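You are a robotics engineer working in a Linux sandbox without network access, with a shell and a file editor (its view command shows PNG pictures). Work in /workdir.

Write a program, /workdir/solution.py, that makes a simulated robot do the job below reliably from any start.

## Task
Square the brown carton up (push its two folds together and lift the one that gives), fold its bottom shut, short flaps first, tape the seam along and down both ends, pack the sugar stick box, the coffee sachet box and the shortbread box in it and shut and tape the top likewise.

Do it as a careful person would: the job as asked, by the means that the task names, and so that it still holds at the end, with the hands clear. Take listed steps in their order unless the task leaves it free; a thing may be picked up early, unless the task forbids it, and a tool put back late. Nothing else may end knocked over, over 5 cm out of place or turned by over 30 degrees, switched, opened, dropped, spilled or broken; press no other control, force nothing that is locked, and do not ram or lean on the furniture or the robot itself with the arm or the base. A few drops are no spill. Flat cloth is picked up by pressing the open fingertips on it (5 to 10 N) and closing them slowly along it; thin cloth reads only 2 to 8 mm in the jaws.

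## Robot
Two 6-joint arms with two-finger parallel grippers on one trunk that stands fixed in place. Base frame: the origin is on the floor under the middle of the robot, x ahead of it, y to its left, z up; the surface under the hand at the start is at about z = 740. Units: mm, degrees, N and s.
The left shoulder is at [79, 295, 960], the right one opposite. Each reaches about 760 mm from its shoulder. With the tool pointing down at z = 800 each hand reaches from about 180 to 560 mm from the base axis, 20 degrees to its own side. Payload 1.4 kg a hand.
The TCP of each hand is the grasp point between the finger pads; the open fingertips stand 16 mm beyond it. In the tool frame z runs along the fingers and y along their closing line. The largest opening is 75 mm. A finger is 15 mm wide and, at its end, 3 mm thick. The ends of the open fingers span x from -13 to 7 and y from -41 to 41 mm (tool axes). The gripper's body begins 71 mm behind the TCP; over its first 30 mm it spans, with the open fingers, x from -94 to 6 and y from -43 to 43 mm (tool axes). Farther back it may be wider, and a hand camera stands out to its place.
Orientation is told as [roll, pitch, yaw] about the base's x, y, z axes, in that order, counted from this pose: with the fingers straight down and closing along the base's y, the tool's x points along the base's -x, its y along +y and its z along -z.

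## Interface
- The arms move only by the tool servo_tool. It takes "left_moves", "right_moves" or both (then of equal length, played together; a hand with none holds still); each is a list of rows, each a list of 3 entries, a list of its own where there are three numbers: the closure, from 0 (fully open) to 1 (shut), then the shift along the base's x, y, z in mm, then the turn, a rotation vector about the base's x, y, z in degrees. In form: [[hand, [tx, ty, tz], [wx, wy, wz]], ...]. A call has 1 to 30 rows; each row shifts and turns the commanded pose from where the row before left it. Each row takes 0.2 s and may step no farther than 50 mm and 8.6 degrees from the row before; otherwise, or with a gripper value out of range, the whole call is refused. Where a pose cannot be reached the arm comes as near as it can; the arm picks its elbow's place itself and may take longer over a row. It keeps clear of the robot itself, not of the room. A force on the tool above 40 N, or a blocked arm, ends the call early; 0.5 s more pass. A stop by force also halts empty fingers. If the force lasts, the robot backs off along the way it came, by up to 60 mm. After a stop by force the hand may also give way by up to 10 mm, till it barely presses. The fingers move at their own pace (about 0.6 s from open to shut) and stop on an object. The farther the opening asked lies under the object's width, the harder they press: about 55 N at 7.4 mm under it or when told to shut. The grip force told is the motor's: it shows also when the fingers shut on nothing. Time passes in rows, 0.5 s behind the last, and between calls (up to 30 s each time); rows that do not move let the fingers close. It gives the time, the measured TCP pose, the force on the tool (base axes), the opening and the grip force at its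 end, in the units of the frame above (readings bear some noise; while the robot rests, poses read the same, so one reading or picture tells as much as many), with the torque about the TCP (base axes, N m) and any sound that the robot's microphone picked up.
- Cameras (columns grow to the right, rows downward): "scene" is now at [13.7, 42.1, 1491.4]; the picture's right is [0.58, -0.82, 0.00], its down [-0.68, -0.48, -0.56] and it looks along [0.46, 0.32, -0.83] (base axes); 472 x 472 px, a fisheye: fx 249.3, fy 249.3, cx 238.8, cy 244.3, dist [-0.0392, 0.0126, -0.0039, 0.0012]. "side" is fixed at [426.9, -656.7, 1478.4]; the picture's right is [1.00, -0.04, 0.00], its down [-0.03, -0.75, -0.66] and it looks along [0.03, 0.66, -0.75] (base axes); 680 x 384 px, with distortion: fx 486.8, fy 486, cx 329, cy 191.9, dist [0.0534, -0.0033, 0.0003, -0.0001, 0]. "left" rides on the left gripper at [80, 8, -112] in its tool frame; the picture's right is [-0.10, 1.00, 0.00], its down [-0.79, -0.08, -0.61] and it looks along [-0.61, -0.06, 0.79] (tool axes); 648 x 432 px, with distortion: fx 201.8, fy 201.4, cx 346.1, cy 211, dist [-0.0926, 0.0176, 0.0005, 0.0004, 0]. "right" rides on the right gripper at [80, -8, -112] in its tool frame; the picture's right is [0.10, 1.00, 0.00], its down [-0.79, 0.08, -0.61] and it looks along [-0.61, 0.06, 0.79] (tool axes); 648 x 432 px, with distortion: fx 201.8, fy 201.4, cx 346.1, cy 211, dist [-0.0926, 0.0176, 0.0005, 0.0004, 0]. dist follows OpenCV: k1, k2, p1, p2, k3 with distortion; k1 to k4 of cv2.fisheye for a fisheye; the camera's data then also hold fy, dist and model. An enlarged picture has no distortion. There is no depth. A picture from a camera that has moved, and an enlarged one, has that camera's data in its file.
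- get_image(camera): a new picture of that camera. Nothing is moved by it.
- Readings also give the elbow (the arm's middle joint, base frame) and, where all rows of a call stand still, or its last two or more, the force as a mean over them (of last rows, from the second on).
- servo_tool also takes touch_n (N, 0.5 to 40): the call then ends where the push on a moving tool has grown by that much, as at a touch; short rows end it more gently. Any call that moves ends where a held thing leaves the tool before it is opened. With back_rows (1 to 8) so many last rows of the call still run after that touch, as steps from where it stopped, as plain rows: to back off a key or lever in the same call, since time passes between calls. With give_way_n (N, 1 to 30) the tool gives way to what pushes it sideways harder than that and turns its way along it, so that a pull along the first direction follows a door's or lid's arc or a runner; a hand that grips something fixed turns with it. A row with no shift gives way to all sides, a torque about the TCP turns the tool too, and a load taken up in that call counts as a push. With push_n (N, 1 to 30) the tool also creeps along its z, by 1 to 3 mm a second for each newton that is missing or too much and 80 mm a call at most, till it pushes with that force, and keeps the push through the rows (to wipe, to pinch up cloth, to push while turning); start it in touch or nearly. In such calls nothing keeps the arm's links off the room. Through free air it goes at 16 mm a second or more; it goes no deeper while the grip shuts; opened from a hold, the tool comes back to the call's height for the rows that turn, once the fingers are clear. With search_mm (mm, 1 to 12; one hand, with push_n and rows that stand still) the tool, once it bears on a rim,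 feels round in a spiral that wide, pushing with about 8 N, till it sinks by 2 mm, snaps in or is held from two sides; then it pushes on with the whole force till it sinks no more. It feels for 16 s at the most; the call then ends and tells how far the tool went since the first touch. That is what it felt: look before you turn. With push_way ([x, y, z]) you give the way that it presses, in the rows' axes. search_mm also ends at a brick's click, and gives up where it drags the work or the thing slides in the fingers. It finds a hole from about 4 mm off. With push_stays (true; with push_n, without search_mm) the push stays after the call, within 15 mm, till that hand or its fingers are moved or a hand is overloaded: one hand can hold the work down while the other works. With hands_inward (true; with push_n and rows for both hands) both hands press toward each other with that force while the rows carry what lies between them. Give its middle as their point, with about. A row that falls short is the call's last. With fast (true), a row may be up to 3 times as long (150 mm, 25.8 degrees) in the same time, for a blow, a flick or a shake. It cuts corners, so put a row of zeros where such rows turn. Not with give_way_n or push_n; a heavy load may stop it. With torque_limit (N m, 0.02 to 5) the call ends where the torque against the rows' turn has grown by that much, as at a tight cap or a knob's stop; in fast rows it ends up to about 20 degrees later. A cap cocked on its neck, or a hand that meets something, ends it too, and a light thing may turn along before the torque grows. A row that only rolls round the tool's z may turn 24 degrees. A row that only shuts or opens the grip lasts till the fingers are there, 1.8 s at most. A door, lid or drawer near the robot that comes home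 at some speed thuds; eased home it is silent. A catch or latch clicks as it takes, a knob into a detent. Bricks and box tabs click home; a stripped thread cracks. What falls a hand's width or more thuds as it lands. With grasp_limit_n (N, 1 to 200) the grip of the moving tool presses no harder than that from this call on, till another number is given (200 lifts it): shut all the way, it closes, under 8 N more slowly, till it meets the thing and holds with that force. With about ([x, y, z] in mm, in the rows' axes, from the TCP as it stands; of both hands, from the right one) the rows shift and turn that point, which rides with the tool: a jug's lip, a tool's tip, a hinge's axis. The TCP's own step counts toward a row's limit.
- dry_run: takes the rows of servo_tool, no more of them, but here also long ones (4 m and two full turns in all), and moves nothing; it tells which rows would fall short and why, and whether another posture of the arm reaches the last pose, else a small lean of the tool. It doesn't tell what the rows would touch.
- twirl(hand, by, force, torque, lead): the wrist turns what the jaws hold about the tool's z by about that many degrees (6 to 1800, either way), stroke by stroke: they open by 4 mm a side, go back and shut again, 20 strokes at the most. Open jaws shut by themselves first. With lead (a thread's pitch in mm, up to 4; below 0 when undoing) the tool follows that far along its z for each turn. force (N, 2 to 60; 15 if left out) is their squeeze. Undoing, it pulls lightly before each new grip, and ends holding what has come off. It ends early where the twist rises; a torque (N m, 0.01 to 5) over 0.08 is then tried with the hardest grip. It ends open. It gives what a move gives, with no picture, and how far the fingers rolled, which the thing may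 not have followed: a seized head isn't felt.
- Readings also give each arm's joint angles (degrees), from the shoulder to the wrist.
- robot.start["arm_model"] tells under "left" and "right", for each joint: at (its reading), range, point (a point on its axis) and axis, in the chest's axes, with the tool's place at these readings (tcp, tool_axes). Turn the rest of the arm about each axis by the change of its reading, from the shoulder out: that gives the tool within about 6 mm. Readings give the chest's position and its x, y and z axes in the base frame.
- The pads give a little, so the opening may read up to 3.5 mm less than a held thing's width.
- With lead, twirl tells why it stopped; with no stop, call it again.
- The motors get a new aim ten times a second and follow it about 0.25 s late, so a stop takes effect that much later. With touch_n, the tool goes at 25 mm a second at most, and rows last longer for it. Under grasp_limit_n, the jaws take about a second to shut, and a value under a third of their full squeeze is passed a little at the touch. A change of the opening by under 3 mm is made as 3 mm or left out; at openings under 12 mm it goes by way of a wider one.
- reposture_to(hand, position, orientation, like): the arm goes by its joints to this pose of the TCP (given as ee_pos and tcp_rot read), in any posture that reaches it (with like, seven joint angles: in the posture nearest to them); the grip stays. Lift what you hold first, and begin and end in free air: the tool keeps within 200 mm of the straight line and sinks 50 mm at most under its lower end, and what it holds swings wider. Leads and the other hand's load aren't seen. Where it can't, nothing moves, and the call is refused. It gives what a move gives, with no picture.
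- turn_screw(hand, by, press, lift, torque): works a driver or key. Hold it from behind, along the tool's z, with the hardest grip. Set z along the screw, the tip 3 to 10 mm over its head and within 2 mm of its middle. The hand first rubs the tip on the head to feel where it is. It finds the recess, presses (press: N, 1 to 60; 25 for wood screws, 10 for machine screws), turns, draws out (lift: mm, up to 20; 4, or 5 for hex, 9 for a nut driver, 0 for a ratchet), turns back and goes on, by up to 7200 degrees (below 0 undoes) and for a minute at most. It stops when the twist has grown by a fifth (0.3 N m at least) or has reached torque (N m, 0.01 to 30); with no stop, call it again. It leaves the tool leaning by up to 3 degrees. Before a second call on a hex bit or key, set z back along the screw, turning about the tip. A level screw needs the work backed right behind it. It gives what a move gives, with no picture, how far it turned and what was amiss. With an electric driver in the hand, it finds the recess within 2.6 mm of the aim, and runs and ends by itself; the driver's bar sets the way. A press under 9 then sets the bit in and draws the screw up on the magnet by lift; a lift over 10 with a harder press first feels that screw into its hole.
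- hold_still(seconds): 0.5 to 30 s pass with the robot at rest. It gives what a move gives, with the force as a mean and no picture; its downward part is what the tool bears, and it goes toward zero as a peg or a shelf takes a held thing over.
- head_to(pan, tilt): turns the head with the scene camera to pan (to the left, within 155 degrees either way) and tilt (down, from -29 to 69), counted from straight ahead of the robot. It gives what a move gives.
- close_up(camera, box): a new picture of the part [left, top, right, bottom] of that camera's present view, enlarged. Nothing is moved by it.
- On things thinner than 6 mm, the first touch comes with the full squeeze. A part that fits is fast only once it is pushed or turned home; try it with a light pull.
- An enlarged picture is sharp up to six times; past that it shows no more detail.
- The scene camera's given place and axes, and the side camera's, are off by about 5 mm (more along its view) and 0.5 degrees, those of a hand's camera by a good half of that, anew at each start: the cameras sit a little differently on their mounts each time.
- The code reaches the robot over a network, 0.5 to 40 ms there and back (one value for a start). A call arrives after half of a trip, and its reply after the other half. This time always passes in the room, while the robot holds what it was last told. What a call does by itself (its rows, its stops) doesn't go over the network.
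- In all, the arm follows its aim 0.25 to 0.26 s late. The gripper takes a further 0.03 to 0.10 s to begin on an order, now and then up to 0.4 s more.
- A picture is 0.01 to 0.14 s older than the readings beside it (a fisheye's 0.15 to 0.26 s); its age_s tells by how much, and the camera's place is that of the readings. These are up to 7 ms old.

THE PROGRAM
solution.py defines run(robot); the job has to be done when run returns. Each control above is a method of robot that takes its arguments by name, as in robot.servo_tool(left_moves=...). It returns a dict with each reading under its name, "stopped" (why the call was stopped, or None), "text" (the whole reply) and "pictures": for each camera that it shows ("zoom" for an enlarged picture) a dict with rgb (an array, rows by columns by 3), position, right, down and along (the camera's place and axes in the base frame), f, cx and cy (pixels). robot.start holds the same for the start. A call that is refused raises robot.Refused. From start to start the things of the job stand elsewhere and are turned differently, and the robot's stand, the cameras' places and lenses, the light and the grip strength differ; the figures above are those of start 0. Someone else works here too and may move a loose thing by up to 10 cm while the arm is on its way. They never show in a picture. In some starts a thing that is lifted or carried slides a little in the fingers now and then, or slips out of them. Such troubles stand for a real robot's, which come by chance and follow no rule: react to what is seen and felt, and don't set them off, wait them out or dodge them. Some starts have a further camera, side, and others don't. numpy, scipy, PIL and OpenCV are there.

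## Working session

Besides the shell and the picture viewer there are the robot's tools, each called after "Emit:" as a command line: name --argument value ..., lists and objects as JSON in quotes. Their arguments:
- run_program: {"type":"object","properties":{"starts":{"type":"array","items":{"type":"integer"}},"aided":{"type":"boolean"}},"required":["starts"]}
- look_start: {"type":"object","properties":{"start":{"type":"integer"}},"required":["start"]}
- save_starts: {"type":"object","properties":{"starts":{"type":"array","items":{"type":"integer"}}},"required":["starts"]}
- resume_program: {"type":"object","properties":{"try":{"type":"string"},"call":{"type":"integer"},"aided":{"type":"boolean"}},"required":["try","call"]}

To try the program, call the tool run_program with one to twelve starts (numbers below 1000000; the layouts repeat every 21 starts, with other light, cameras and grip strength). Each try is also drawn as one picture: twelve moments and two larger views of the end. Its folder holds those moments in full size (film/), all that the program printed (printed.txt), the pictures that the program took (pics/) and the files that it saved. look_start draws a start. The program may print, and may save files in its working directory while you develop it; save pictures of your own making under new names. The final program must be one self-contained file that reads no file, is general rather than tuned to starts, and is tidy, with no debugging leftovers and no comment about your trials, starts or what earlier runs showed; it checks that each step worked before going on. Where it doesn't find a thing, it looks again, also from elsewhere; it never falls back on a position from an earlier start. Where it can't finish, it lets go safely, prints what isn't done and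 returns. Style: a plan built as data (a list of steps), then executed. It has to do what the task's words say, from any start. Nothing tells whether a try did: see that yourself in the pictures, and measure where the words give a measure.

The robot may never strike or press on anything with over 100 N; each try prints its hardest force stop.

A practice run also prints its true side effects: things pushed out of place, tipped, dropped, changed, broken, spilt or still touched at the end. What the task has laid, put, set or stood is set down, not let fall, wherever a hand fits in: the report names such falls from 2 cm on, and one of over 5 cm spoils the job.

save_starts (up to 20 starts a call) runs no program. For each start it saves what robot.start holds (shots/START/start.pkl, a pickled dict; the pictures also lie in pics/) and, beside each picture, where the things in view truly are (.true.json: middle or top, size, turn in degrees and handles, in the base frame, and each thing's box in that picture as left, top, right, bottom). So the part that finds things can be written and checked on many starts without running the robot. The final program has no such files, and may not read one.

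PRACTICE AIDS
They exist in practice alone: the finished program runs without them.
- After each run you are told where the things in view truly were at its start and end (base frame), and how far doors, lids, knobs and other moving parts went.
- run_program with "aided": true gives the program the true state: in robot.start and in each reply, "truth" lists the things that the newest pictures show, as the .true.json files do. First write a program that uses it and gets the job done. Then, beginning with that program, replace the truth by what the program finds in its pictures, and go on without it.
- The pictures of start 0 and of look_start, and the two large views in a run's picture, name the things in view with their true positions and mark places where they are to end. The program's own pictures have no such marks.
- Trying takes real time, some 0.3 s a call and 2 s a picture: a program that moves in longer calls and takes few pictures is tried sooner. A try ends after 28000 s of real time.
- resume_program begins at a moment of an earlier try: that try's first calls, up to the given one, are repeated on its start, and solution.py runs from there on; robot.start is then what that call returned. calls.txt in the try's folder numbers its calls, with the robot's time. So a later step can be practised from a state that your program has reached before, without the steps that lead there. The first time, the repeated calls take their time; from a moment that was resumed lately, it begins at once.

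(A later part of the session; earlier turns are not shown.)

```bash
cd /workdir && cat src/d_eyes.py
```

```text
# ---------------------------------------------------------------- seeing

# log(red / green) and log(green / blue) of each material, less those of the table's wood
COLOURS = {'wood': (0, 0), 'card': (.08, .09), 'grey': (-.12, -.23), 'blue': (-.5, -.62), 'green': (-.55, .13),
           'red': (.65, -.13), 'orange': (.27, .52)}
GOODS_COLOURS = dict(zip(GOODS, ('blue', 'red', 'green')))
WHOLE_TABLE = on_table(530, -70, 0, (620, 1250, 10))
GOODS_SIDE = on_table(520, 150, 0, (660, 900, 60))
SHELF_EDGES = (-77.5, 163.5), 432.0, 857.0


def climb(score, start, steps, rounds=200):
    """The parameters near a start at which a score is highest, and that score."""
    simplex = np.asarray(start, float) + np.r_[np.zeros((1, len(steps))), np.diag(steps)]
    best = minimize(lambda p: -score(p), start, method='Nelder-Mead',
                    options=dict(initial_simplex=simplex, xatol=.25, fatol=np.inf, maxfev=rounds))
    return best.x, -best.fun


def prevailing(colours):
    """The mean tone of the densest half of some colours, and their median light."""
    middle = np.median(colours, 0)
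    for _ in range(5):
        middle[:2] = colours[np.argsort((colours - middle) ** 2 @ [1, 1, .02])[:len(colours) // 2], :2].mean(0)
    return middle


@dataclass
class Room:
    front: float
    left: float
    fixtures: list


class View:
    """An enlarged picture of the head camera, and the material that each of its pixels shows."""

    def __init__(self, picture, mount, wood=None, balls=()):
        self.given = picture['position'], np.c_[picture['right'], picture['down'], picture['along']]
        self.middle, self.focal = np.array([picture['cx'], picture['cy']]), picture['f']
        red, green, blue = cv2.split(np.log(cv2.GaussianBlur(picture['rgb'].astype(np.float32), (0, 0), 1.1) + 3))
        self.light, self.tone = green, np.dstack([red - green, green - blue])
        self.wood, self.balls = wood, balls
        self.remount(mount)

    def remount(self, mount):
        """Allow for the camera's shift and turn on its mount."""
        position, axes = self.given
        self.position, self.axes = position + axes @ mount[:3], axes @ turned(mount[3:])

    def ride(self, hand, error):
        """Allow for the error of the hand that the camera rides on."""
        (position, axes), turn = self.given, turned(error[3:])
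        self.position, self.axes = hand.p + error[:3] + turn @ (position - hand.p), turn @ axes
        return self

    def colours(self, solids):
        return np.dstack([self.tone, self.light])[self.cover(solids) > 0].astype(float)

    def pixels(self, points):
        local = (points - self.position) @ self.axes
        return self.middle + self.focal * local[..., :2] / local[..., 2:]

    def ahead(self, solids):
        """What lies of some solids before the camera."""
        parts = [solid[(solid - self.position) @ self.axes[:, 2] > 40] for solid in solids]
        return [part for part in parts if len(part)]

    def at_height(self, pixels, z):
        rays = np.insert((pixels - self.middle) / self.focal, 2, 1, -1) @ self.axes.T
        return self.position + rays * (z - self.position[2]) / rays[..., 2:]

    def sample(self, image, points):
        return cv2.remap(image.astype(np.float32), self.pixels(points).astype(np.float32), None, cv2.INTER_LINEAR)

    def cover(self, solids):
        """The pixels that convex solids, each given by its corners, take up."""
        mask = np.zeros(self.light.shape, np.uint8)
        for solid in solids:
            cv2.fillConvexPoly(mask, cv2.convexHull((self.pixels(solid) * 16).astype(np.int32)), 1, shift=4)
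        return mask

    @cached_property
    def material(self):
        return np.argmin([((self.tone - self.wood[:2] - colour) ** 2).sum(2) for colour in COLOURS.values()], 0)

    def shows(self, *materials):
        return np.isin(self.material, [list(COLOURS).index(name) for name in materials])

    def dark(self):
        return self.shows('grey', 'wood') & (self.light < self.wood[2] - .55)

    def white(self):
        return self.shows('grey') & (self.light > self.wood[2] - .1) & ~self.hidden

    def paper(self):
        """The pixels that show white paper and the drawings on it."""
        return cv2.morphologyEx(np.uint8(self.white()), cv2.MORPH_CLOSE, np.ones((int(self.focal / 14) | 1,) * 2)) > 0

    @cached_property
    def hidden(self):
        """The pixels that show the robot's arms."""
        near = np.zeros(self.light.shape, np.uint8)
        for ball in self.balls:
            depth = (ball[:3] - self.position) @ self.axes[:, 2]
            if depth > 40:
                cv2.circle(near, self.pixels(ball[:3]).astype(int), int(1.25 * (ball[3] + 12) * self.focal / depth), 1, -1)
        return cv2.dilate(near & (self.shows('grey') | self.dark()), np.ones((5, 5))) > 0

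    def cardness(self):
        """From -1 on wood to 1 on card, which is a little redder for its yellowness."""
        redness = np.clip((self.tone - self.wood[:2]) @ [1, -.45] / .019 - 1, -1, 1)
        redness = np.where(self.light < self.wood[2] - .6, np.maximum(redness, 0), redness)
        return np.select([self.hidden, self.shows('grey'), self.shows('wood', 'card') & ~self.paper()], [0, -1, redness], 0)

    def colouring(self, *materials):
        """1 on these materials and the print on them, 0 on grey and on the arms, and -1 elsewhere."""
        colour = np.array(COLOURS[materials[0]])
        faint = self.shows('wood', 'card', 'orange') & ((self.tone - self.wood[:2]) @ colour > .3 * colour @ colour)
        mask = cv2.morphologyEx(np.uint8(self.shows(*materials) | faint), cv2.MORPH_CLOSE, np.ones((7, 7)))
        return np.select([mask > 0, self.shows('grey') | self.hidden], [1.0, 0], -1)

    def total(self, evidence, solids):
        mask = self.cover(solids)
        return cv2.mean(evidence, mask)[0] * cv2.countNonZero(mask)

    def patches(self, mask, z, most=3):
        """The middles and headings, at a height, of the largest patches of a mask that lie over the table."""
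        mask = cv2.morphologyEx(mask.astype(np.uint8), cv2.MORPH_CLOSE, np.ones((3, 3)))
        outlines = cv2.findContours(cv2.morphologyEx(mask, cv2.MORPH_OPEN, np.ones((5, 5))), cv2.RETR_EXTERNAL, cv2.CHAIN_APPROX_NONE)[0]
        found = []
        for outline in sorted(outlines, key=cv2.contourArea, reverse=True):
            middle, sides, angle = cv2.minAreaRect(self.at_height(outline[:, 0], z)[:, :2].astype(np.float32))
            if WHOLE_TABLE.distance(np.array([*middle, TABLE])) < 60:
                found.append([*middle, angle + 90 * (sides[0] < sides[1])])
        return found[:most]

    def fit(self, evidence, outline, starts, steps, guess=None):
        """The parameters at which an outline covers the most evidence, and that evidence; None if it is too little.

        A guess stands as long as the picture shows nothing against it."""
        stake = 0 if guess is None else .006 * self.cover(outline(guess)).sum()

        def score(parameters):
            stray = 0 if guess is None else min(np.linalg.norm(np.subtract(parameters, guess) / steps), 6)
            return self.total(evidence, outline(parameters)) - stake * stray

        tries = [climb(score, start, 2 * np.array(steps), 20 * len(steps)) for start in starts + [guess] if start is not None]
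        if not tries:
            return None, 0
        best, total = climb(score, max(tries, key=lambda found: found[1])[0], steps)
        area = self.cover(outline(best)).sum()
        if total > .15 * area:
            return best, total
        if guess is not None and self.total(1.0 * self.hidden, outline(guess)) > .5 * area and score(guess) > -.05 * area:
            return guess, 0
        return None, 0

    def upper_face(self, carton):
        """Whether the carton shows its shaded inside, a wall or tape on top; None if that is hidden."""
        corners = np.concatenate([panel.points() for panel in carton.panels()])
        middle = (corners.max(0) + np.r_[corners.min(0)[:2], corners[:, 2].max()]) / 2
        grid = middle + np.array([[(u, n, 0) for n in range(-65, 66, 5)] for u in range(-100, 101, 10)]) @ rot(Z, carton.yaw).T
        seen = self.sample(self.shows('card', 'wood', 'orange') & ~self.hidden, grid) > .5
        if seen.mean() < .3:
            return None
        if np.median(self.sample(self.light, grid)[seen]) < self.wood[2] - .38:
            return 'inside'
        redness = self.sample(self.tone[..., 0], grid)
        return 'tape' if np.median(np.median(redness[:, 10:17], 1) - np.median(redness[:, np.r_[-3:3]], 1)) > .08 else 'wall'

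    def bare(self, carton, spots):
        """The length that shows no tape, told from spots of the seam 10 mm apart: tape is redder than the card beside it."""
        seam, card = (np.median(self.sample(self.tone[..., 0], np.array([[carton.on_top(u, n, t) for n in across] for u, t in spots])), 1)
                      for across in (range(-10, 11, 2), (-60, -55, -50, 50, 55, 60)))
        print('   tint', (100 * (seam - card)).round())  #D
        return 10 * int((seam < card + .06).sum())

    def hand_error(self, hand, things, guess, reach):
        """A better guess at the error of the hand with this camera, and its covariance.

        It is told from the evidence within some reach of the things' outlines."""
        certainty, pull = np.diag(np.repeat([30.0, 8], 3) ** -2), np.zeros(6)
        for evidence, solids in things:
            corners, mask = np.concatenate(solids), self.ride(hand, guess).cover(solids)
            rim = np.nonzero(cv2.morphologyEx(mask, cv2.MORPH_GRADIENT, np.ones((3, 3))))
            mask = np.float32(mask) * 2 - 1
            soft, sure, wrong = (cv2.blur(image, (2 * reach + 1,) * 2) for image in (mask, abs(evidence), evidence - abs(evidence) * mask))
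            pixels, rise = np.c_[rim[::-1]], np.c_[tuple(cv2.Scharr(soft, -1, *way)[rim] for way in ((1, 0), (0, 1)))] * sure[rim][:, None] / 32
            points = self.at_height(pixels, corners[:, 2].mean())
            slopes = np.array([((self.ride(hand, guess + step).pixels(points) - pixels) * rise).sum(1) for step in np.eye(6)]) * reach / 50
            # a thing's own place is only known so well
            lever, extent = hand.p - corners.mean(0), max(corners.std(0).max(), 20)
            sway = np.r_[np.eye(3, 6), np.c_[np.cross(np.eye(3), lever), np.degrees(np.eye(3))] / extent]
            trusted = np.linalg.solve(np.eye(6) + slopes @ slopes.T @ sway.T @ sway * 2, slopes)
            certainty, pull = certainty + trusted @ slopes.T, pull + trusted @ wrong[rim] * reach / 50
        return guess - np.linalg.solve(certainty, pull), np.linalg.inv(certainty)


class Eyes:
    """Finds things by laying their outlines over the head camera's pictures."""

    def __init__(self, body):
        self.body, self.mount = body, np.zeros(6)
        self.wide = self.wood = None

    def face(self, pan):
        self.body.call('head_to', pan=pan, tilt=52)
        self.wide = self.body.call('get_image', camera='scene')['pictures']['scene']

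    def look(self, points):
        """An enlarged picture that takes in some points."""
        wide = self.wide
        local = (points - wide['position']) @ np.c_[wide['right'], wide['down'], wide['along']]
        flat = local[:, :2] / local[:, 2:]
        corners = (flat.min(0) + flat.max(0)) / 2 + np.array([[-1], [1]]) * max(np.ptp(flat, axis=0).max() / 2, .17)
        off = np.linalg.norm(corners, axis=1, keepdims=True)
        box = np.clip([wide['cx'], wide['cy']] + wide['f'] * corners * np.arctan(off) / off, 0, len(wide['rgb']) - 1)
        picture = self.body.call('close_up', camera='scene', box=box.astype(int).ravel().tolist())['pictures']['zoom']
        return View(picture, self.mount, self.wood, self.body.balls())

    def learn_wood(self):
        """Take the table's colour, which all other colours are told against."""
        patch = on_table(500, 200, 0, (260, 460, 1)).points()
        self.wood = prevailing(self.look(patch).colours([patch]))

    def calibrate(self):
        """Find how the camera sits on its mount from the edges of the robot's own shelf."""
        (rear, front), half, top = SHELF_EDGES
        sightings = []
        for side in (-1, 1):
            view = self.look(np.array([[x, y * side, top] for x in (rear - 30, front + 30) for y in (80, half + 30)]))
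            lengthwise, crosswise = np.outer(np.arange(90, half - 25, 6), side * Y), np.outer(np.arange(rear + 20, front - 15, 3), X)
            for outward, reach, places in ((X, front, lengthwise), (-X, -rear, lengthwise), (side * Y, half, crosswise)):
                lines = places[:, None] + top * Z + (reach + np.arange(-34, 34, .5))[:, None] * outward
                rise = cv2.GaussianBlur(np.gradient(view.sample(view.light + 2 * view.tone[..., 1], lines), axis=1), (5, 3), 0)
                rise = cv2.GaussianBlur(rise, (0, 1), 3)
                peaks = (rise > .022) & (rise == cv2.dilate(rise, np.ones((1, 9))))
                rows, at = np.arange(len(lines)), peaks.argmax(1)
                plain = at > 10
                sightings.append((view, outward, reach, view.pixels(lines[rows, at][plain])))

        def misfit(mount):
            errors = list(mount / [4, 4, 8, .4, .4, .4])
            for view, outward, reach, pixels in sightings:
                view.remount(mount)
                errors += [np.median(half) / 1.5 for half in np.array_split(view.at_height(pixels, top) @ outward - reach, 2) if len(half) > 5]
            return errors

        self.mount = least_squares(misfit, np.zeros(6), loss='soft_l1', f_scale=2).x

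    def hand_view(self, arm):
        """What a hand's camera sees, free of distortion."""
        picture = self.body.call('get_image', camera=arm.side)['pictures'][arm.side]
        lens = np.array([[picture['f'], 0, picture['cx']], [0, picture['fy'], picture['cy']], [0, 0, 1]])
        maps = cv2.initUndistortRectifyMap(lens, np.array(picture['dist']), None, np.array([[300, 0, 420], [0, 300, 300], [0, 0, 1.0]]),
                                           (840, 600), cv2.CV_32F)
        view = View(dict(picture, rgb=cv2.remap(picture['rgb'], *maps, cv2.INTER_CUBIC), f=300, cx=420, cy=300), np.zeros(6))
        hand = self.body.read(arm)
        return view.ride(hand, arm.error(arm.inverse(hand)))

    @staticmethod
    def calibrate_hand(arm, views, hands, carton, goods, gun):
        """Find an arm's errors from where its camera saw the things lie; gives how well their outlines then fit."""
        spots = on_table(480, 0, 0, (260, 800, 0)).points(16)
        spots = spots[np.min([box.distance(spots) for box in [gun, *goods.values(), *carton.panels()]], 0) > 30, None]
        wood = prevailing(np.concatenate([view.colours(view.ahead(spots)) for view in views]))
        fingers = cv2.dilate(np.uint8(np.percentile([view.light for view in views], 75, 0) < wood[2] - .45), np.ones((7, 7))) > 0
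        sights, postures = [], [arm.inverse(hand) for hand in hands]
        for view in views:
            view.wood, view.hidden = wood, fingers
            things = [(view.cardness(), [panel.points(5) for panel in carton.panels()]),
                      (view.colouring('red', 'orange'), gun_outline(gun.centre, gun.axes)),
                      *[(view.colouring(GOODS_COLOURS[name]), [box.points()]) for name, box in goods.items()]]
            sights.append([(np.float32(evidence * ~fingers), view.ahead(solids)) for evidence, solids in things if view.ahead(solids)])
        for reach in np.repeat([32, 16, 8, 4], 4):
            arm.learn(postures, *zip(*[view.hand_error(hand, things, arm.error(q), reach)
                                       for view, hand, things, q in zip(views, hands, sights, postures)]))
        return np.divide(*np.sum([[view.total(evidence, solids), view.total(abs(evidence), solids)]
                                  for view, things in zip(views, sights) for evidence, solids in things], 0))

    def room(self):
        """The table's front and left edges, and the instruction sheet that stands on it."""
        view = self.look(on_table(560, 50, 0, (760, 1200, 10)).points())

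        def extent(start, way, along):
            grid = start + np.arange(0, 300, 4)[:, None, None] * way + along[None]
            wooden = view.shows('wood', 'card') & (view.light > self.wood[2] - .3)
            return start + 4 * way * np.argmax(np.r_[view.sample(wooden, grid).mean(1) < .3, True])

        front = extent(np.array([420, 0, TABLE]), -X, np.outer(np.arange(-400, 400, 10), Y))[0]
        left = extent(np.array([front, 330, TABLE]), Y, np.outer(np.arange(40, 300, 5), X))[1]
        white = cv2.GaussianBlur(np.float32(view.white()), (0, 0), 1)
        rim = np.array([(-1, k, 0) for k in np.linspace(-1, 1, 30)] + [(-k, side, 0) for k in np.linspace(0, 1, 10) for side in (-1, 1)])

        def contrast(place):
            sheet = easel(*place)
            inside, outside = view.sample(white, sheet.centre + (rim * (sheet.size / 2 + [[[-6]], [[14]]])) @ sheet.axes.T).mean(1)
            return inside - outside

        start = max(product(np.arange(front + 250, front + 700, 12), range(-450, 300, 25), (-14, -7, 0, 7, 14)), key=contrast)
        place, plainness = climb(contrast, start, (8, 12, 3))
        return Room(front, left, [easel(*place, 170)] if plainness > .25 else [])

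    def carton(self, guess, anywhere):
        """The carton, which is flat if there is no guess. An open one may have been tipped over or stood up."""
        view = self.look((WHOLE_TABLE if anywhere else on_table(guess.x, guess.y, 0, (480, 480, 180))).points())
        evidence, found = view.cardness(), []
        kinds = [guess, *guess.tumbled()] if guess else [Carton(0, 0, -90, 90, 2)]
        for kind in kinds:
            in_sight = not kind.tip or not view.total(1.0 * view.hidden, [panel.points() for panel in kind.panels()])
            names = ['x', 'y', 'yaw'] + ['corner'] * (kind.corner > 30 and not kind.floored and not kind.flaps['front'] and in_sight)

            def posed(parameters):
                return replace(kind, **dict(zip(names, map(float, parameters))))

            patches = view.patches(evidence > 0, kind.centre[2], 1)
            if kind.corner < 30:
                starts = [[x, y, wrapped(yaw + 90, 180) - 90] for x, y, yaw in patches]
            else:
                starts = [[x, y, kind.yaw + turn, 90][:len(names)] for x, y, _ in patches for turn in (0, -35, 35)]
            best, total = view.fit(evidence, lambda p: [panel.points() for panel in posed(p).panels()], starts,
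                                   (6, 6, 3, 4)[:len(names)], [getattr(kind, name) for name in names] if kind is guess else None)
            if best is not None:
                face, due = view.upper_face(posed(best)), 'tape' if kind.taped else 'wall' if kind.tip else 'inside'
                found.append((face == due or (face is None and kind is guess), total, posed(best)))
        return max(found, key=lambda option: option[:2])[2] if found else None

    def bare_top(self, carton):
        """How much of the seam, along the top and down the left end, shows no tape."""
        view = self.look(on_table(carton.x, carton.y, carton.yaw, (LENGTH + 40, WIDTH + 40, 2 * (carton.centre[2] - TABLE) + 50)).points())
        return view.bare(carton, [(u, 0) for u in range(-110, 111, 10)] + [(-LENGTH / 2 - BOARD, -down) for down in range(10, 51, 10)])

    def bare_end(self, carton, arm):
        """How much of the right end, which only a hand's camera can see, shows no tape."""
        return self.hand_view(arm).bare(carton, [(LENGTH / 2 + BOARD, -down) for down in range(12, 43, 10)])

    def shows_inside(self, carton, name):
        """Whether a box is to be seen through the open top of the carton."""
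        mouth = Box(carton.at(t=LONG_HINGE + FLAP), carton.axes, np.array([LENGTH, WIDTH, 0]) * .9).points()
        view = self.look(np.r_[mouth, mouth - 100 * Z])
        area = view.cover([on_table(carton.x, carton.y, carton.yaw, (*GOODS[name][:2], 0)).points()]).sum()
        print('   inside', name, round(view.total(1.0 * view.shows(GOODS_COLOURS[name]), [mouth]) / area, 2))  #D
        return view.total(1.0 * view.shows(GOODS_COLOURS[name]), [mouth]) > .15 * area

    def goods(self, guesses, carton, anywhere):
        """The named boxes, lying on the table, if all of them are found. The carton may hide them."""
        view = self.look(GOODS_SIDE.points() if anywhere else
                         np.concatenate([on_table(*box.centre[:2], 0, (340, 340, 40)).points() for box in guesses.values()]))
        view.hidden |= view.cover([panel.points() for panel in carton.panels()]) > 0
        goods, side = {}, view.cover([GOODS_SIDE.points()])
        for name, guess in guesses.items():
            evidence, size = view.colouring(GOODS_COLOURS[name]) * side, GOODS[name]
            best, _ = view.fit(evidence, lambda p: [on_table(*p, size).points()], view.patches(evidence > 0, TABLE + size[2] / 2),
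                               (3, 3, 4), guess and place_of(guess))
            if best is None:
                return None
            goods[name] = on_table(*best, size)
        return goods

    def gun(self, guess, anywhere):
        """The gun, lying on the table."""
        view = self.look((WHOLE_TABLE if anywhere else on_table(*guess.centre[:2], 0, (440, 440, 50))).points())
        evidence = view.colouring('red', 'orange')

        def outline(parameters):
            gun = on_table(*parameters, GUN_SIZE)
            return gun_outline(gun.centre, gun.axes)

        starts = [[*(np.array([x, y, 0]) - rot(Z, yaw) @ GUN_ROLL)[:2], yaw]
                  for x, y, _ in view.patches(view.shows('orange'), TABLE + GUN_SIZE[2] / 2) for yaw in range(-180, 180, 20)]
        starts.sort(key=lambda start: -view.total(evidence, outline(start)))
        best, _ = view.fit(evidence, outline, starts[:3], (4, 4, 4), guess and place_of(guess))
        return None if best is None else on_table(*best, GUN_SIZE)

    def roller(self, hand, point, axes, height):
        """The place of the held gun's roller, known to be at a height, and the gun's axes."""
        view = self.look(np.array([point - 80 * Z, hand.p + 50 * Z]))
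        stroke = np.zeros((201, 201), np.uint8)
        half = np.subtract(*view.pixels(np.array([point, point + 40 * Z]))).astype(int)
        cv2.line(stroke, 100 - half, 100 + half, 1)
        # closing along the gun bridges the gleam on the tape
        framed = np.pad(view.colouring('red', 'orange'), 100, constant_values=-1)
        evidence = cv2.morphologyEx(framed, cv2.MORPH_CLOSE, stroke)[100:-100, 100:-100]

        def posed(p):
            return np.array([p[0], p[1], height]), turned(p[2:]) @ axes

        def outline(p):
            place, turned_axes = posed(p)
            return gun_outline(place - turned_axes @ GUN_ROLLER, turned_axes)

        def score(p):
            place, turned_axes = posed(p)
            stray = (place + turned_axes @ (GUN_GRIP - GUN_ROLLER) - hand.p) @ turned_axes / [10, 4, 8]
            return view.total(evidence, outline(p)) - 40 * (stray @ stray + ((p[2:] / [5, 5, 2]) ** 2).sum())

        best = np.r_[point[:2], 0, 0, 0]
        for step in (8, 4, 2):
            best, total = climb(score, best, step * np.array([1, 1, .4, .4, .4]), 300)
        return posed(best) if total > .25 * view.cover(outline(best)).sum() else None
```

```bash
cd /workdir && sed -n 262,300p runs/144_start61/calls.txt | tr '\n' ';'; echo; sed -n 255,290p runs/144_start60/calls.txt | tr '\n' ';'; echo; sed -n 262,300p runs/145_start61/calls.txt | tr '\n' ';'; echo;  sed -n 262,300p runs/145_start61/track.txt | cut -d'|' -f1,2,4; cat runs/145_start61/log.txt | head -40
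```

```text
262 502.7 s servo_tool;263 508.7 s servo_tool;264 510.1 s servo_tool;265 511.1 s servo_tool;266 512.2 s servo_tool;267 513.0 s servo_tool;268 514.3 s servo_tool;269 515.1 s servo_tool;270 516.4 s servo_tool;271 519.0 s servo_tool;272 520.1 s servo_tool;273 520.8 s servo_tool;274 521.6 s servo_tool;275 525.2 s servo_tool;276 535.7 s hold_still;277 538.3 s servo_tool;278 540.4 s servo_tool;279 540.5 s close_up;280 547.3 s servo_tool;281 548.1 s reposture_to;282 549.2 s servo_tool;283 550.3 s servo_tool;284 551.5 s servo_tool;285 552.6 s servo_tool;286 553.5 s servo_tool;287 554.6 s servo_tool;288 555.3 s servo_tool;289 556.5 s servo_tool;290 557.8 s servo_tool;291 558.7 s servo_tool;292 560.5 s servo_tool;293 560.5 s close_up;294 567.3 s servo_tool;295 568.2 s servo_tool;296 569.0 s reposture_to;297 569.0 s close_up;298 570.8 s servo_tool;299 572.1 s servo_tool;300 573.8 s servo_tool;
255 495.0 s servo_tool;256 496.1 s servo_tool;257 497.1 s servo_tool;258 498.4 s servo_tool;259 499.2 s servo_tool;260 500.2 s servo_tool;261 503.1 s servo_tool;262 504.3 s servo_tool;263 505.0 s servo_tool;264 505.8 s servo_tool;265 509.3 s servo_tool;266 519.9 s hold_still;267 522.4 s servo_tool;268 524.5 s servo_tool;269 524.6 s close_up;270 531.6 s servo_tool;271 532.6 s servo_tool;272 533.3 s reposture_to;273 534.5 s servo_tool;274 535.6 s servo_tool;275 536.7 s servo_tool;276 537.9 s servo_tool;277 538.8 s servo_tool;278 539.8 s servo_tool;279 540.5 s servo_tool;280 541.7 s servo_tool;281 543.0 s servo_tool;282 544.0 s servo_tool;283 545.7 s servo_tool;284 545.7 s close_up;285 552.5 s servo_tool;286 553.4 s servo_tool;287 554.2 s reposture_to;288 554.2 s close_up;289 556.0 s servo_tool;290 557.3 s servo_tool;
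262 501.8 s servo_tool;263 507.8 s servo_tool;264 509.2 s servo_tool;265 510.1 s servo_tool;266 511.2 s servo_tool;267 512.4 s servo_tool;268 513.5 s servo_tool;269 514.6 s servo_tool;270 515.3 s servo_tool;271 516.6 s servo_tool;272 520.2 s servo_tool;273 530.7 s hold_still;274 533.3 s servo_tool;275 535.4 s servo_tool;276 535.5 s close_up;277 542.3 s servo_tool;278 543.4 s servo_tool;279 544.6 s servo_tool;280 545.7 s servo_tool;281 546.7 s servo_tool;282 547.6 s servo_tool;283 548.5 s servo_tool;284 549.3 s servo_tool;285 550.4 s servo_tool;286 551.8 s servo_tool;287 552.7 s servo_tool;288 554.5 s servo_tool;289 554.5 s close_up;290 561.4 s servo_tool;291 561.4 s close_up;292 563.1 s servo_tool;293 564.5 s servo_tool;294 566.2 s servo_tool;295 573.1 s servo_tool;296 576.8 s servo_tool;297 580.1 s servo_tool;298 581.7 s hold_still;299 581.7 s close_up;300 582.0 s close_up;
262 servo fold_long_flaps | (434,-86) yaw -36 l88 r84 f34 | l[404,49,992]3 r[506,-94,1029]0
263 servo travel<travel<press_front_flap | (434,-86) yaw -36 l88 r84 f34 | l[404,50,992]3 r[443,-187,1014]0
264 servo push_flap<press_front_flap<fold_long_flaps | (434,-86) yaw -36 l88 r84 f34 | l[404,50,991]3 r[454,-171,1000]0
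265 servo push_flap<press_front_flap<fold_long_flaps | (434,-85) yaw -36 l88 r84 f40 | l[401,48,992]3 r[458,-164,995]0
266 servo push_flap<press_front_flap<fold_long_flaps | (434,-85) yaw -35 l89 r85 f47 | l[400,47,992]3 r[462,-158,988]0
267 servo push_flap<press_front_flap<fold_long_flaps | (434,-84) yaw -35 l89 r86 f56 | l[400,47,992]3 r[466,-152,978]0
268 servo push_flap<press_front_flap<fold_long_flaps | (431,-89) yaw -36 l90 r90 f90 | l[399,45,992]3 r[469,-150,942]0
269 servo push_flap<press_front_flap<fold_long_flaps | (432,-88) yaw -36 l90 r90 f90 | l[402,49,991]3 r[470,-151,942]0
270 servo push_flap<press_front_flap<fold_long_flaps | (432,-88) yaw -36 l90 r90 f90 | l[402,48,991]3 r[470,-151,942]0
271 servo press_front_flap<fold_long_flaps | (432,-88) yaw -36 l90 r90 f90 | l[402,49,991]3 r[469,-150,940]0
272 servo bend<crease<fold_long_flaps | (432,-88) yaw -36 l90 r90 f90 b65 | l[368,0,954]3 r[469,-149,940]0
273 hold_ stay<wait<crease | (432,-87) yaw -36 l90 r90 f90 b65 | l[369,1,954]3 r[469,-149,940]0
274 servo bend<crease<fold_long_flaps | (432,-87) yaw -36 l90 r90 f90 b39 | l[379,17,978]3 r[469,-149,940]0
275 servo leave_flap<crease<fold_long_flaps | (432,-87) yaw -36 l90 r90 f90 b37 | l[315,42,1003]34 r[470,-149,940]0
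276 close look<look<carton | (432,-87) yaw -36 l90 r90 f90 b37 | l[315,42,1003]34 r[470,-149,940]0
277 servo travel<travel<hold_flaps_shut | (433,-87) yaw -36 l90 r90 f90 b37 | l[393,3,1010]51 r[470,-149,940]0
278 servo push_flap<hold_flaps_shut | (433,-87) yaw -36 l90 r90 f90 b37 | l[385,-8,999]51 r[470,-149,940]0
279 servo push_flap<hold_flaps_shut | (433,-87) yaw -36 l90 r90 f90 b44 | l[375,-15,991]51 r[470,-149,940]0
280 servo push_flap<hold_flaps_shut | (432,-87) yaw -36 l90 r90 f90 b62 | l[367,-25,976]51 r[470,-149,940]0
281 servo push_flap<hold_flaps_shut | (432,-87) yaw -36 l90 r90 f90 b74 | l[364,-29,963]51 r[470,-149,940]0
282 servo push_flap<hold_flaps_shut | (432,-87) yaw -36 l90 r90 f90 b89 | l[362,-32,948]50 r[470,-149,940]0
283 servo push_flap<hold_flaps_shut | (432,-87) yaw -36 l90 r90 f90 b90 | l[365,-30,946]50 r[470,-149,940]0
284 servo push_flap<hold_flaps_shut | (432,-87) yaw -36 l90 r90 f90 b90 | l[364,-31,946]50 r[470,-149,940]0
285 servo fingertips<hold_flaps_shut | (432,-87) yaw -36 l90 r90 f90 b90 | l[364,-30,944]50 r[470,-149,940]0
286 servo fingertips<hold_flaps_shut | (432,-87) yaw -36 l90 r90 f90 b86 | l[360,-35,944]51 r[470,-149,940]0
287 servo fingertips<hold_flaps_shut | (432,-87) yaw -36 l90 r90 f90 b90 | l[363,-32,941]50 r[470,-149,940]0
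288 servo hold_flaps_shut | (432,-88) yaw -36 l90 r90 f90 b90 | l[362,-32,941]50 r[445,-175,1004]0
289 close look<look<gun | (432,-88) yaw -36 l90 r90 f90 b90 | l[362,-32,941]50 r[445,-175,1004]0
290 servo travel<travel<approach | (432,-88) yaw -36 l90 r90 f90 b90 | l[362,-33,941]50 r[433,-491,847]75
291 close look<look<gun | (432,-88) yaw -36 l90 r90 f90 b90 | l[362,-33,941]50 r[433,-491,847]75
292 servo take_gun<lift_gun | (432,-88) yaw -36 l90 r90 f90 b90 | l[362,-33,941]50 r[444,-478,773]75
293 servo take_gun<lift_gun | (432,-88) yaw -36 l90 r90 f90 b90 | l[362,-33,941]50 r[444,-478,772]22
294 servo lift_gun | (432,-88) yaw -36 l90 r90 f90 b90 | l[362,-33,941]50 r[443,-477,855]22
295 servo travel<travel<lift_gun | (432,-88) yaw -36 l90 r90 f90 b90 | l[362,-33,941]50 r[487,-114,1352]22
296 servo travel<travel<lift_gun | (432,-88) yaw -36 l90 r90 f90 b90 | l[362,-33,941]50 r[464,-170,1187]22
297 servo lift_gun | (432,-88) yaw -36 l90 r90 f90 b90 | l[362,-33,941]50 r[464,-170,1132]22
298 hold_ stay<wait<lift_gun | (432,-88) yaw -36 l90 r90 f90 b90 | l[362,-33,941]50 r[464,-171,1132]22
299 close look<look<carton | (432,-88) yaw -36 l90 r90 f90 b90 | l[362,-33,941]50 r[464,-171,1132]22
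300 close look<look<roller | (432,-88) yaw -36 l90 r90 f90 b90 | l[362,-33,941]50 r[464,-171,1132]22
   see 9 calibrate [0.1 3.7 4.7] [-0.25, 0.14, 0.12]
   see 10 room 244.0 502.0 [(array([ 863.8, -279.7]), np.int64(420))]
0 #13 t=9 look round: (490,-213) yaw -69 tip 90 al 2   
   hand left 12 0.9 [-0.1 -0.6  0.7 -2.1 -0.8 -0.1] [4. 3. 5. 5. 9. 5. 5. 5. 8. 6. 6. 8.]
1 #56 t=62 calibrate the left hand: (490,-213) yaw -69 tip 90 al 2   
   hand right 12 0.89 [-0.   0.1 -0.   0.6 -0.3 -2. ] [4. 2. 3. 6. 5. 3. 2. 3. 4. 3. 3. 3.]
2 #101 t=134 calibrate the right hand: (490,-213) yaw -69 tip 90 al 2   
3 #132 t=195 set the goods ready: (490,-213) yaw -69 tip 90 al 2   
4 #144 t=210 lay the tape gun aside: (490,-213) yaw -69 tip 90 al 2   
5 #153 t=230 slide the carton into place: (462,-216) yaw -75 tip 90 al 2   
6 #176 t=308 square the carton up: (430,-99) yaw -76 tip 90 al 94   
7 #188 t=343 stand the carton bottom up: (434,-80) yaw -41 al 87   
8 #198 t=359 lay the tape gun ready: (434,-80) yaw -41 al 87   
   bend 0 22 2.5 [ 1. -3.  3.] 1.0
   push 0 146 [-11, -11, -8, -8, -8, -9, -7, -5, 0, -2, 0, 1, 2]
9 #232 t=432 fold the left bottom flap: (430,-78) yaw -41 l88 r20  
   bend 22 10 2.5 [-2.  0.  1.] 1.0
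   push 10 98 [-11, -16, -13, -8, -6, -1, -2, 1]
   bend 0 32 2.5 [-2.  1.  3.] 2.0
   bend 32 66 2.5 [1. 2. 4.] 2.0
   bend 66 38 2.5 [-1.  1.  0.] 1.0
10 #256 t=496 fold the right bottom flap: (430,-84) yaw -41 l88 r84 f34  
   push 36 90 [-4, 2, 5, -17, -3]
   bend 0 66 2.8 [-3. -1.  0.] 1.0
   bend 66 38 2.8 [-3. -1. -2.] 1.0
11 #275 t=535 fold the long bottom flaps: (432,-87) yaw -36 l90 r90 f90 b37  
   push 36 90 [-7, -11, -11, -12, 0]
   tips -1.0 -1.1
12 #288 t=554 hold the bottom shut: (432,-88) yaw -36 l90 r90 f90 b90  
   see 300 roller seen-read [-5.3  1.2 -1.2] turn [-0.9  1.3  0.3] err [0.6 0.7 0.6]
13 #301 t=586 take the tape gun to the bottom: (432,-88) yaw -36 l90 r90 f90 b90  
14 #335 t=660 tape the bottom: (438,-92) yaw -34 l90 r90 f90 b90  rrrrrrrrrrrrrrrrr snap
15 #340 t=682 lay the tape gun beside the bottom: (438,-92) yaw -34 l90 r90 f90 b90  
   tint [19. 19. 19. 18. 19. 18. 19. 18. 19. 19. 18. 18. 18. 18. 19. 19. 18. 18. 20. 19. 19. 19. 20. 18. 15. 15. 14. 13.]
   tint [16. 16. 17. 17.]
16 #346 t=695 see that the bottom is taped: (438,-92) yaw -34 l90 r90 f90 b90  
17 #359 t=733 tip the carton over: (457,-84) yaw -43 tip 90   
18 #371 t=767 stand the carton top up: (416,-56) yaw -42   
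   inside sugar stick box 0.0
   inside sugar stick box 0.9
```

Emit:
resume_program --try "144_start61" --call 270 --aided true

```text
start 61: the program ran to its end; ended at 519 s after 4 calls; force stops 1, the hardest at 40 N; side effects: order carton back bottom is still touched; order carton front bottom is still touched; picture: runs/147_start61/film.png
truly, at the start (base frame, mm): brown carton middle [459.0, -134.0, 742.0], turned -69.0 degrees; sugar stick box middle [308.0, 67.0, 758.0], turned 102.0 degrees; brown carton inside top [418.0, -150.0, 828.0], turned -69.0 degrees; coffee sachet box middle [484.0, 119.0, 760.0], turned -74.0 degrees; shortbread box middle [437.0, 260.0, 757.0], turned -154.0 degrees; brown carton front bottom flap middle [372.0, -167.0, 742.0], turned to 0.0 degrees (shut 90.0, open 0.0); brown carton left bottom flap middle [363.0, -133.0, 749.0], turned to 0.0 degrees (shut 90.0, open 0.0); brown carton back bottom flap middle [433.0, -326.0, 752.0], turned to 0.0 degrees (shut 90.0, open 0.0); brown carton left wall middle [447.0, -101.0, 749.0], turned to 2.0 degrees (shut 90.0, open 0.0); brown carton back wall middle [520.0, -292.0, 752.0], turned to 178.0 degrees (shut 90.0, open 0.0); brown carton front top flap middle [547.0, -100.0, 742.0], turned to 0.0 degrees (shut 90.0, open 0.0); brown carton left top flap middle [531.0, -69.0, 749.0], turned to 0.0 degrees (shut 90.0, open 0.0); brown carton back top flap middle [608.0, -259.0, 752.0], turned to 0.0 degrees (shut 90.0, open 0.0); red tape gun middle [474.0, -510.0, 769.0], turned 14.0 degrees; leaflet middle [795.0, -278.0, 873.0], turned -90.0 degrees
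truly, at the end (base frame, mm): brown carton middle [385.0, -154.0, 876.0], turned -34.0 degrees; sugar stick box middle [290.0, 175.0, 758.0], turned 90.0 degrees; brown carton inside top [434.0, -83.0, 921.0], turned -34.0 degrees; coffee sachet box middle [489.0, 150.0, 760.0], turned -46.0 degrees; shortbread box middle [437.0, 260.0, 757.0], turned -154.0 degrees; brown carton right bottom flap middle [503.0, -128.0, 924.0], turned to 89.0 degrees (shut 90.0, open 0.0); brown carton front bottom flap middle [410.0, -119.0, 933.0], turned to 82.1 degrees (shut 90.0, open 0.0); brown carton right wall middle [538.0, -153.0, 876.0], turned to 87.7 degrees (shut 90.0, open 0.0); brown carton back bottom flap middle [488.0, -15.0, 970.0], turned to 0.9 degrees (shut 90.0, open 0.0); brown carton left bottom flap middle [371.0, -41.0, 924.0], turned to 89.6 degrees (shut 90.0, open 0.0); brown carton left wall middle [337.0, -15.0, 876.0], turned to 87.7 degrees (shut 90.0, open 0.0); brown carton back wall middle [489.0, -15.0, 876.0], turned to 92.3 degrees (shut 90.0, open 0.0); brown carton right top flap middle [538.0, -153.0, 787.0], turned to -0.0 degrees (shut 90.0, open 0.0); brown carton front top flap middle [385.0, -154.0, 783.0], turned to 0.1 degrees (shut 90.0, open 0.0); brown carton back top flap middle [489.0, -15.0, 783.0], turned to 0.6 degrees (shut 90.0, open 0.0); brown carton left top flap middle [337.0, -15.0, 787.0], turned to -0.0 degrees (shut 90.0, open 0.0)
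truly, parts that move: brown carton front bottom flap turns from 90 (shut) to 0 (open) degrees: 0 at the start, -1.1 to 82.2 on the way, 82.1 at the end; brown carton left bottom flap turns from 90 (shut) to 0 (open) degrees: 0 at the start, 0 to 145.6 on the way, 89.6 at the end; brown carton back bottom flap turns from 90 (shut) to 0 (open) degrees: 0 at the start, -2.7 to 1.1 on the way, 0.9 at the end; brown carton left wall turns from 90 (shut) to 0 (open) degrees: 2 at the start, 2 to 135 on the way, 87.7 at the end; brown carton back wall turns from 90 (shut) to 0 (open) degrees: 178 at the start, 45 to 178 on the way, 92.3 at the end; brown carton front top flap turns from 90 (shut) to 0 (open) degrees: 0 at the start, -2.6 to 3.6 on the way, 0.1 at the end; brown carton left top flap turns from 90 (shut) to 0 (open) degrees: 0 at the start, 0 to 0 on the way, -0 at the end; brown carton back top flap turns from 90 (shut) to 0 (open) degrees: 0 at the start, -0.2 to 3.7 on the way, 0.6 at the end
['left_ee_pos: [405.8, 48.3, 981.6]', 'left_wrist_force: [-1.0, 0.2, -0.1]', 'right_ee_pos: [472.0, -146.5, 954.3]', 'right_tcp_rot: [0.4, -44.7, 79.2]', 'right_wrist_force: [-0.1, -1.1, 1.9]', 'right_grip_width: 0.0', 'stops so far: 1, the hardest at 40 N', 'stopped in row 4 (right hand): the force on the tool passed its limit at 40 N (the readings are from after the stop); the commanded pose is now the measured one'] stopped in row 4 (right hand): the force on the tool passed its limit at 40 N (the readings are from after the stop); the commanded pose is now the measured one
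[('red tape gun', [454.0, -430.0, 769.0], 56.0, 0)]
[('red tape gun', [454.0, -430.0, 769.0], 56.0, 0)]
```

```bash
cd /workdir && cat build.py; for x in 119_start1:206 127_start4:323 130_start17:676 134_start23:257; do r=${x%:*}; n=${x#*:}; echo $r; awk -v n=$n '$1>=n-2 && $1<=n+12' runs/$r/track.txt | sed 's/sug.*| l/ l/' | cut -d'|' -f1,3,4 | cut -c1-150 | sed -n '1,3p;15p'; grep -A8 "FAILED.*left the fingers" runs/$r/log.txt | cut -c1-150 | head -9; done; sed -n 1,140p src/a_geom.py
```

```text
import sys
parts=['a_geom','b_arms','c_things','d_eyes','e_job']
def source(extra=()):
    import os
    return ''.join(open(f'/workdir/src/{p}.py').read() for p in parts+list(extra) if os.path.exists(f'/workdir/src/{p}.py'))
if __name__=='__main__':
    # build.py final | build.py dev [k=v ...]
    if sys.argv[1]=='final': s=''.join(l for l in source(['f_run']).splitlines(True) if not l.rstrip().endswith('#D'))
    else: s=source(['f_run'])+'\n\nOPT='+repr(dict(a.split('=',1) for a in sys.argv[2:]))+'\n'+open('/workdir/src/dev_hook.py').read()
    open('/workdir/solution.py','w').write(s)
    for a in sys.argv[2:]:
        if a.startswith('exp='): open('/workdir/solution.py','a').write('\n'+open(a[4:]).read())
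119_start1
204 servo travel<travel<rest_gun | red[447,-130,1100]105  l[263,520,979]75 r[464,-157,1137]22
205 servo travel<travel<rest_gun | red[448,-424,856]59  l[263,520,979]75 r[442,-471,860]22
206 servo rest_gun | red[468,-467,769]32  l[263,519,979]75 r[450,-468,834]0
218 close look<look<carton | red[468,-467,769]32  l[259,521,982]75 r[261,-518,980]74
FAILED lay the tape gun beside the bottom: the held thing has left the fingers | 206 (438,-90) yaw -35 l92 r90 f90 b90
Could not lay the tape gun beside the bottom: the held thing has left the fingers.
12 #214 t=484 lay the tape gun beside the bottom: (438,-90) yaw -35 l92 r90 f90 b90  
   tint [20. 19. 19. 19. 19. 19. 18. 19. 19. 19. 19. 19. 19. 19. 18. 18. 19. 19. 19. 19. 19. 19. 20. 19. 16. 15. 15. 15.]
13 #216 t=484 see that the bottom is taped: (438,-90) yaw -35 l92 r90 f90 b90  
   220 approach (438,-90) yaw -35 l92 r90 f90 b90 el[-0.  2.  0.]   
   221 approach (438,-90) yaw -35 l92 r90 f90 b90 er[ 1. -1.  1.]   
   223 together (442,-92) yaw -34 l92 r90 f90 b90 el[ 5. -3.  9.] er[-2.  5. -2.]   
   225 together (460,-90) yaw -40 tip -90 l90 r90 f90 b90 el[ 1. -6. 10.] er[1. 6. 7.]   
127_start4
321 servo travel<travel<park | red[272,30,1010]-37  l[262,518,985]75 r[246,52,1037]22
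322 servo travel<travel<rest_gun | red[429,-99,1101]108  l[262,518,984]75 r[452,-128,1133]22
323 servo travel<travel<rest_gun | red[491,-482,771]31  l[262,518,984]75 r[451,-467,871]0 heard: thud
335 close look<look<carton | red[491,-481,769]31  l[260,520,982]75 r[261,-520,979]75
FAILED lay the tape gun beside the bottom: the held thing has left the fingers | 323 (442,-88) yaw -35 l90 r90 f90 b90
Could not lay the tape gun beside the bottom: the held thing has left the fingers.
14 #331 t=675 lay the tape gun beside the bottom: (442,-88) yaw -35 l90 r90 f90 b90   thud
   tint [19. 19. 19. 19. 19. 19. 19. 18. 20. 19. 19. 19. 19. 19. 19. 19. 19. 19. 19. 19. 19. 20. 19. 18. 15. 14. 14. 15.]
15 #333 t=675 see that the bottom is taped: (442,-88) yaw -35 l90 r90 f90 b90  
16 #346 t=713 tip the carton over: (462,-78) yaw -41 tip 90   
17 #358 t=745 stand the carton top up: (432,-70) yaw -42   
   inside sugar stick box 0.0
   see 377 goods  sug moved [30.4 43.7]
130_start17
674 servo travel<travel<park | red[278,10,986]-32  l[260,525,983]75 r[238,30,1006]22
675 servo travel<travel<rest_gun | red[401,-403,968]76  l[260,525,983]75 r[401,-436,995]22 heard: snap
676 servo travel<travel<rest_gun | red[480,-561,769]83  l[260,525,983]75 r[350,-500,986]0
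688 close look<look<bare_seam | red[480,-561,769]83  l[259,520,981]75 r[260,-520,980]75
FAILED lay the tape gun beside the bottom: the held thing has left the fingers | 676 (460,-94) yaw -36 l90 r90 f90 b90
Could not lay the tape gun beside the bottom: the held thing has left the fingers.
14 #686 t=1335 lay the tape gun beside the bottom: (460,-94) yaw -36 l90 r90 f90 b90   snap
   tint [20. 19. 19. 19. 18. 19. 19. 19. 18. 19. 19. 19. 19. 19. 19. 19. 19. 19. 19. 19. 20. 25. 12. 15. 16. 16.  9.  0.]
FAILED see that the bottom is taped: 10 mm of the seam are bare | 688 (460,-94) yaw -36 l90 r90 f90 b90
Could not see that the bottom is taped: 10 mm of the seam are bare.
   see 697 gun err [-33.1  45.2   1.1]
   see 698 gun err [-34.1  42.3   1.1]
FAILED lay the tape gun ready: the right hand cannot reach [ 455. -617.  830.] | 698 (460,-94) yaw -36 l90 r90 f90 b90
134_start23
255 servo lift_gun | red[457,-429,849]55  l[362,-32,943]50 r[447,-472,856]22
256 servo travel<travel<lift_gun | red[457,-429,849]55  l[371,-40,959]51 r[506,-396,1022]0
257 servo travel<travel<lift_gun | red[457,-429,849]55?  l[368,-38,941]50 r[506,-396,1022]0
269 close look<look<gun | red[560,-559,769]54  l[259,521,979]74 r[260,-519,981]75
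FAILED take the tape gun to the bottom: the held thing has left the fingers | 257 (445,-94) yaw -35 l90 r90 f90 b90
Could not take the tape gun to the bottom: the held thing has left the fingers.
   see 269 gun err [-4.6  6.7  2.7]
7 #278 t=549 lay the tape gun ready: (442,-92) yaw -35 l89 r89 f53 b53  
   push 36 90 [-4, -9, -10, -9, -2]
   push 36 90 [-14, -19, -18, -12, 1]
   tips -0.3 0.0
11 #301 t=585 hold the bottom shut: (443,-92) yaw -35 l90 r90 f90 b90  
   see 315 roller seen-read [-5.3 11.  -0.2] turn [2.4 1.8 0.9] err [-1.   4.   0.2]
"""Square a flat carton up, tape its bottom, pack three boxes in it and tape its top."""
import re
from collections import Counter
from collections.abc import Callable
from contextlib import suppress
from dataclasses import dataclass, field, replace
from functools import cache, cached_property, partial
from itertools import product

import cv2
import numpy as np
from scipy.linalg import block_diag
from scipy.optimize import least_squares, minimize
from scipy.spatial.transform import Rotation

X, Y, Z = np.eye(3)
TABLE = 740.0


class Trouble(Exception):
    """A step did not go as planned."""


class Slipped(Trouble):
    """A held thing left the fingers."""


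# ---------------------------------------------------------------- geometry

def cos_sin(degrees):
    return np.cos(np.radians(degrees)), np.sin(np.radians(degrees))


def unit(v):
    return np.asarray(v, float) / np.linalg.norm(v)


def rot(axis, degrees):
    return cv2.Rodrigues(unit(axis) * np.radians(degrees))[0]


def turn_between(start, end):
    """Rotation vector in degrees that takes one orientation to another."""
    return Rotation.from_matrix(end @ start.T).as_rotvec(degrees=True)


def turned(vector):
    return cv2.Rodrigues(np.radians(np.asarray(vector, float)))[0]


def heading(v):
    return np.degrees(np.arctan2(v[1], v[0]))


def toward(degrees):
    return np.array([*cos_sin(degrees), 0.0])


def wrapped(degrees, period=360):
    return (degrees + period / 2) % period - period / 2


def lookup(x, table):
    """Interpolate the further columns of a table at x in its first column."""
    table = np.array(table, float)
    return [np.interp(x, table[:, 0], column) for column in table.T[1:]]


@cache
def lattice(count):
    return np.stack(np.meshgrid(*[np.linspace(-.5, .5, count)] * 3), -1).reshape(-1, 3)


@dataclass
class Box:
    centre: np.ndarray
    axes: np.ndarray
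    size: np.ndarray

    def distance(self, points):
        d = abs((points - self.centre) @ self.axes) - np.asarray(self.size) / 2
        return np.linalg.norm(np.maximum(d, 0), axis=-1) + np.minimum(d.max(-1), 0)

    def points(self, count=2):
        return self.centre + (lattice(count) * self.size) @ self.axes.T


# ---------------------------------------------------------------- the carton

LENGTH, WIDTH, BOARD, FLAP = 240.0, 170.0, 3.5, 86.0
LONG_HINGE, SHORT_HINGE = 51.0, 47.0
SIDES = ('left', 'right', 'front', 'back')


@dataclass
class Flap:
    hinge: np.ndarray
    up: np.ndarray
    inward: np.ndarray

    def along(self, angle):
        c, s = cos_sin(angle)
        return self.up * c + self.inward * s

    def outward(self, angle):
        c, s = cos_sin(angle)
        return self.up * s - self.inward * c


@dataclass
class Carton:
    """The carton as the robot faces it: a runs to the right, n from front to back, t to the end worked on."""
    x: float
    y: float
    yaw: float
    tip: float = 0.0
    corner: float = 90.0
    floored: bool = False
    flaps: dict = field(default_factory=lambda: dict.fromkeys(SIDES, 0.0))
    taped: bool = False

    @property
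    def a(self):
        return toward(self.yaw)

    @cached_property
    def axes(self):
        return rot(self.a, self.tip) @ rot(Z, self.yaw)

    @property
    def n(self):
        return self.axes[:, 1]

    @property
    def t(self):
        return self.axes[:, 2]

    @property
    def foot(self):
        """How far the carton reaches from its middle toward its other end."""
```

```bash
cd /workdir && cat dry3.py | head -70; sed -n 140,282p src/a_geom.py | grep -n "^def \|^class \|    def \|^[A-Z_, ]* =" ; ls runs/130_start17/pics | tail -32 | grep png | tr '\n' ' '
```

```text
"""compact per-step worst values: dry3.py START dx dy dyaw"""
import dry2
from dry2 import *
M.print=lambda *a,**k:None
def run(S,first=3):
    job,r=newjob(S); out={}
    for i,st in enumerate(M.PLAN):
        if i in(1,2): continue
        try: st.action(job)
        except Trouble as e: print(S,st.name,'TROUBLE',e); return
        W={}
        for w,x,hit in LOG:
            for k,v in x.items():
                if k!='err' and v[0]<{'m':4,'gap':20,'body':5,'gun':15,'handle':20,'sheet':18,'card':8,'lying':10}[k] and v<W.get(k,((999,),))[0]: W[k]=(v,w.split('<')[-1])
        LOG.clear()
        if W: print(' ',i,st.name[:22],*[f'{k}{v}@{w}'.replace("'",'').replace(' ','') for k,(v,w) in W.items()])
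if __name__=='__main__':
    for a in [a for a in sys.argv if '=' in a]: sys.argv.remove(a); k,v=a.split('='); M.PLACES[k][1]=eval(v); print(a,end=' ')
    for S in sys.argv[1:]: print('==',S); run(int(S))
5:    def centre(self):
10:    def standing_at(self, point):
13:    def between(self, other, share):
17:    def near(self, other, distance, angle):
20:    def at(self, u=0.0, n=0.0, t=0.0):
23:    def on_top(self, u=0.0, n=0.0, above=0.0):
26:    def tumbled(self):
35:    def flap(self, side, end=1):
45:    def panels(self):
62:DOWN = np.diag([-1.0, 1.0, -1.0])
63:TIP = np.array([0.0, 0.0, 16.0])
64:OPEN, PARTED, HALF, SHUT = 0.0, 0.33, 0.5, 1.0
65:JAWS = 75.0
69:class Pose:
76:    def shifted(self, by):
79:    def moved(self, twist):
82:    def backed(self, by):
85:    def gripping(self, grip):
88:    def pushing(self, force, at=TIP):
91:    def relaxed(self):
95:def pointing(z, x):
101:def tilted(direction, tilt, roll=0.0):
106:def placed(point, R, spot=TIP, grip=SHUT):
111:def finger_outline(lengths):
116:FINGERS = finger_outline(np.linspace(16, -40, 29))
117:FINGERTIP = finger_outline([16, 10])
120:def touching(point, direction, R):
126:def pinching(flap, angle, offset, slant, radius=62):
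133:def pressing(flap, angle, radius, offset, R, force=0.0, gap=0.0, grip=SHUT):
775_zoom.png 776_side.png 777_zoom.png 782_zoom.png 783_zoom.png 784_scene.png 785_zoom.png 786_side.png 787_zoom.png 792_zoom.png 793_zoom.png 794_scene.png 795_zoom.png 796_side.png 797_zoom.png 802_zoom.png 
```

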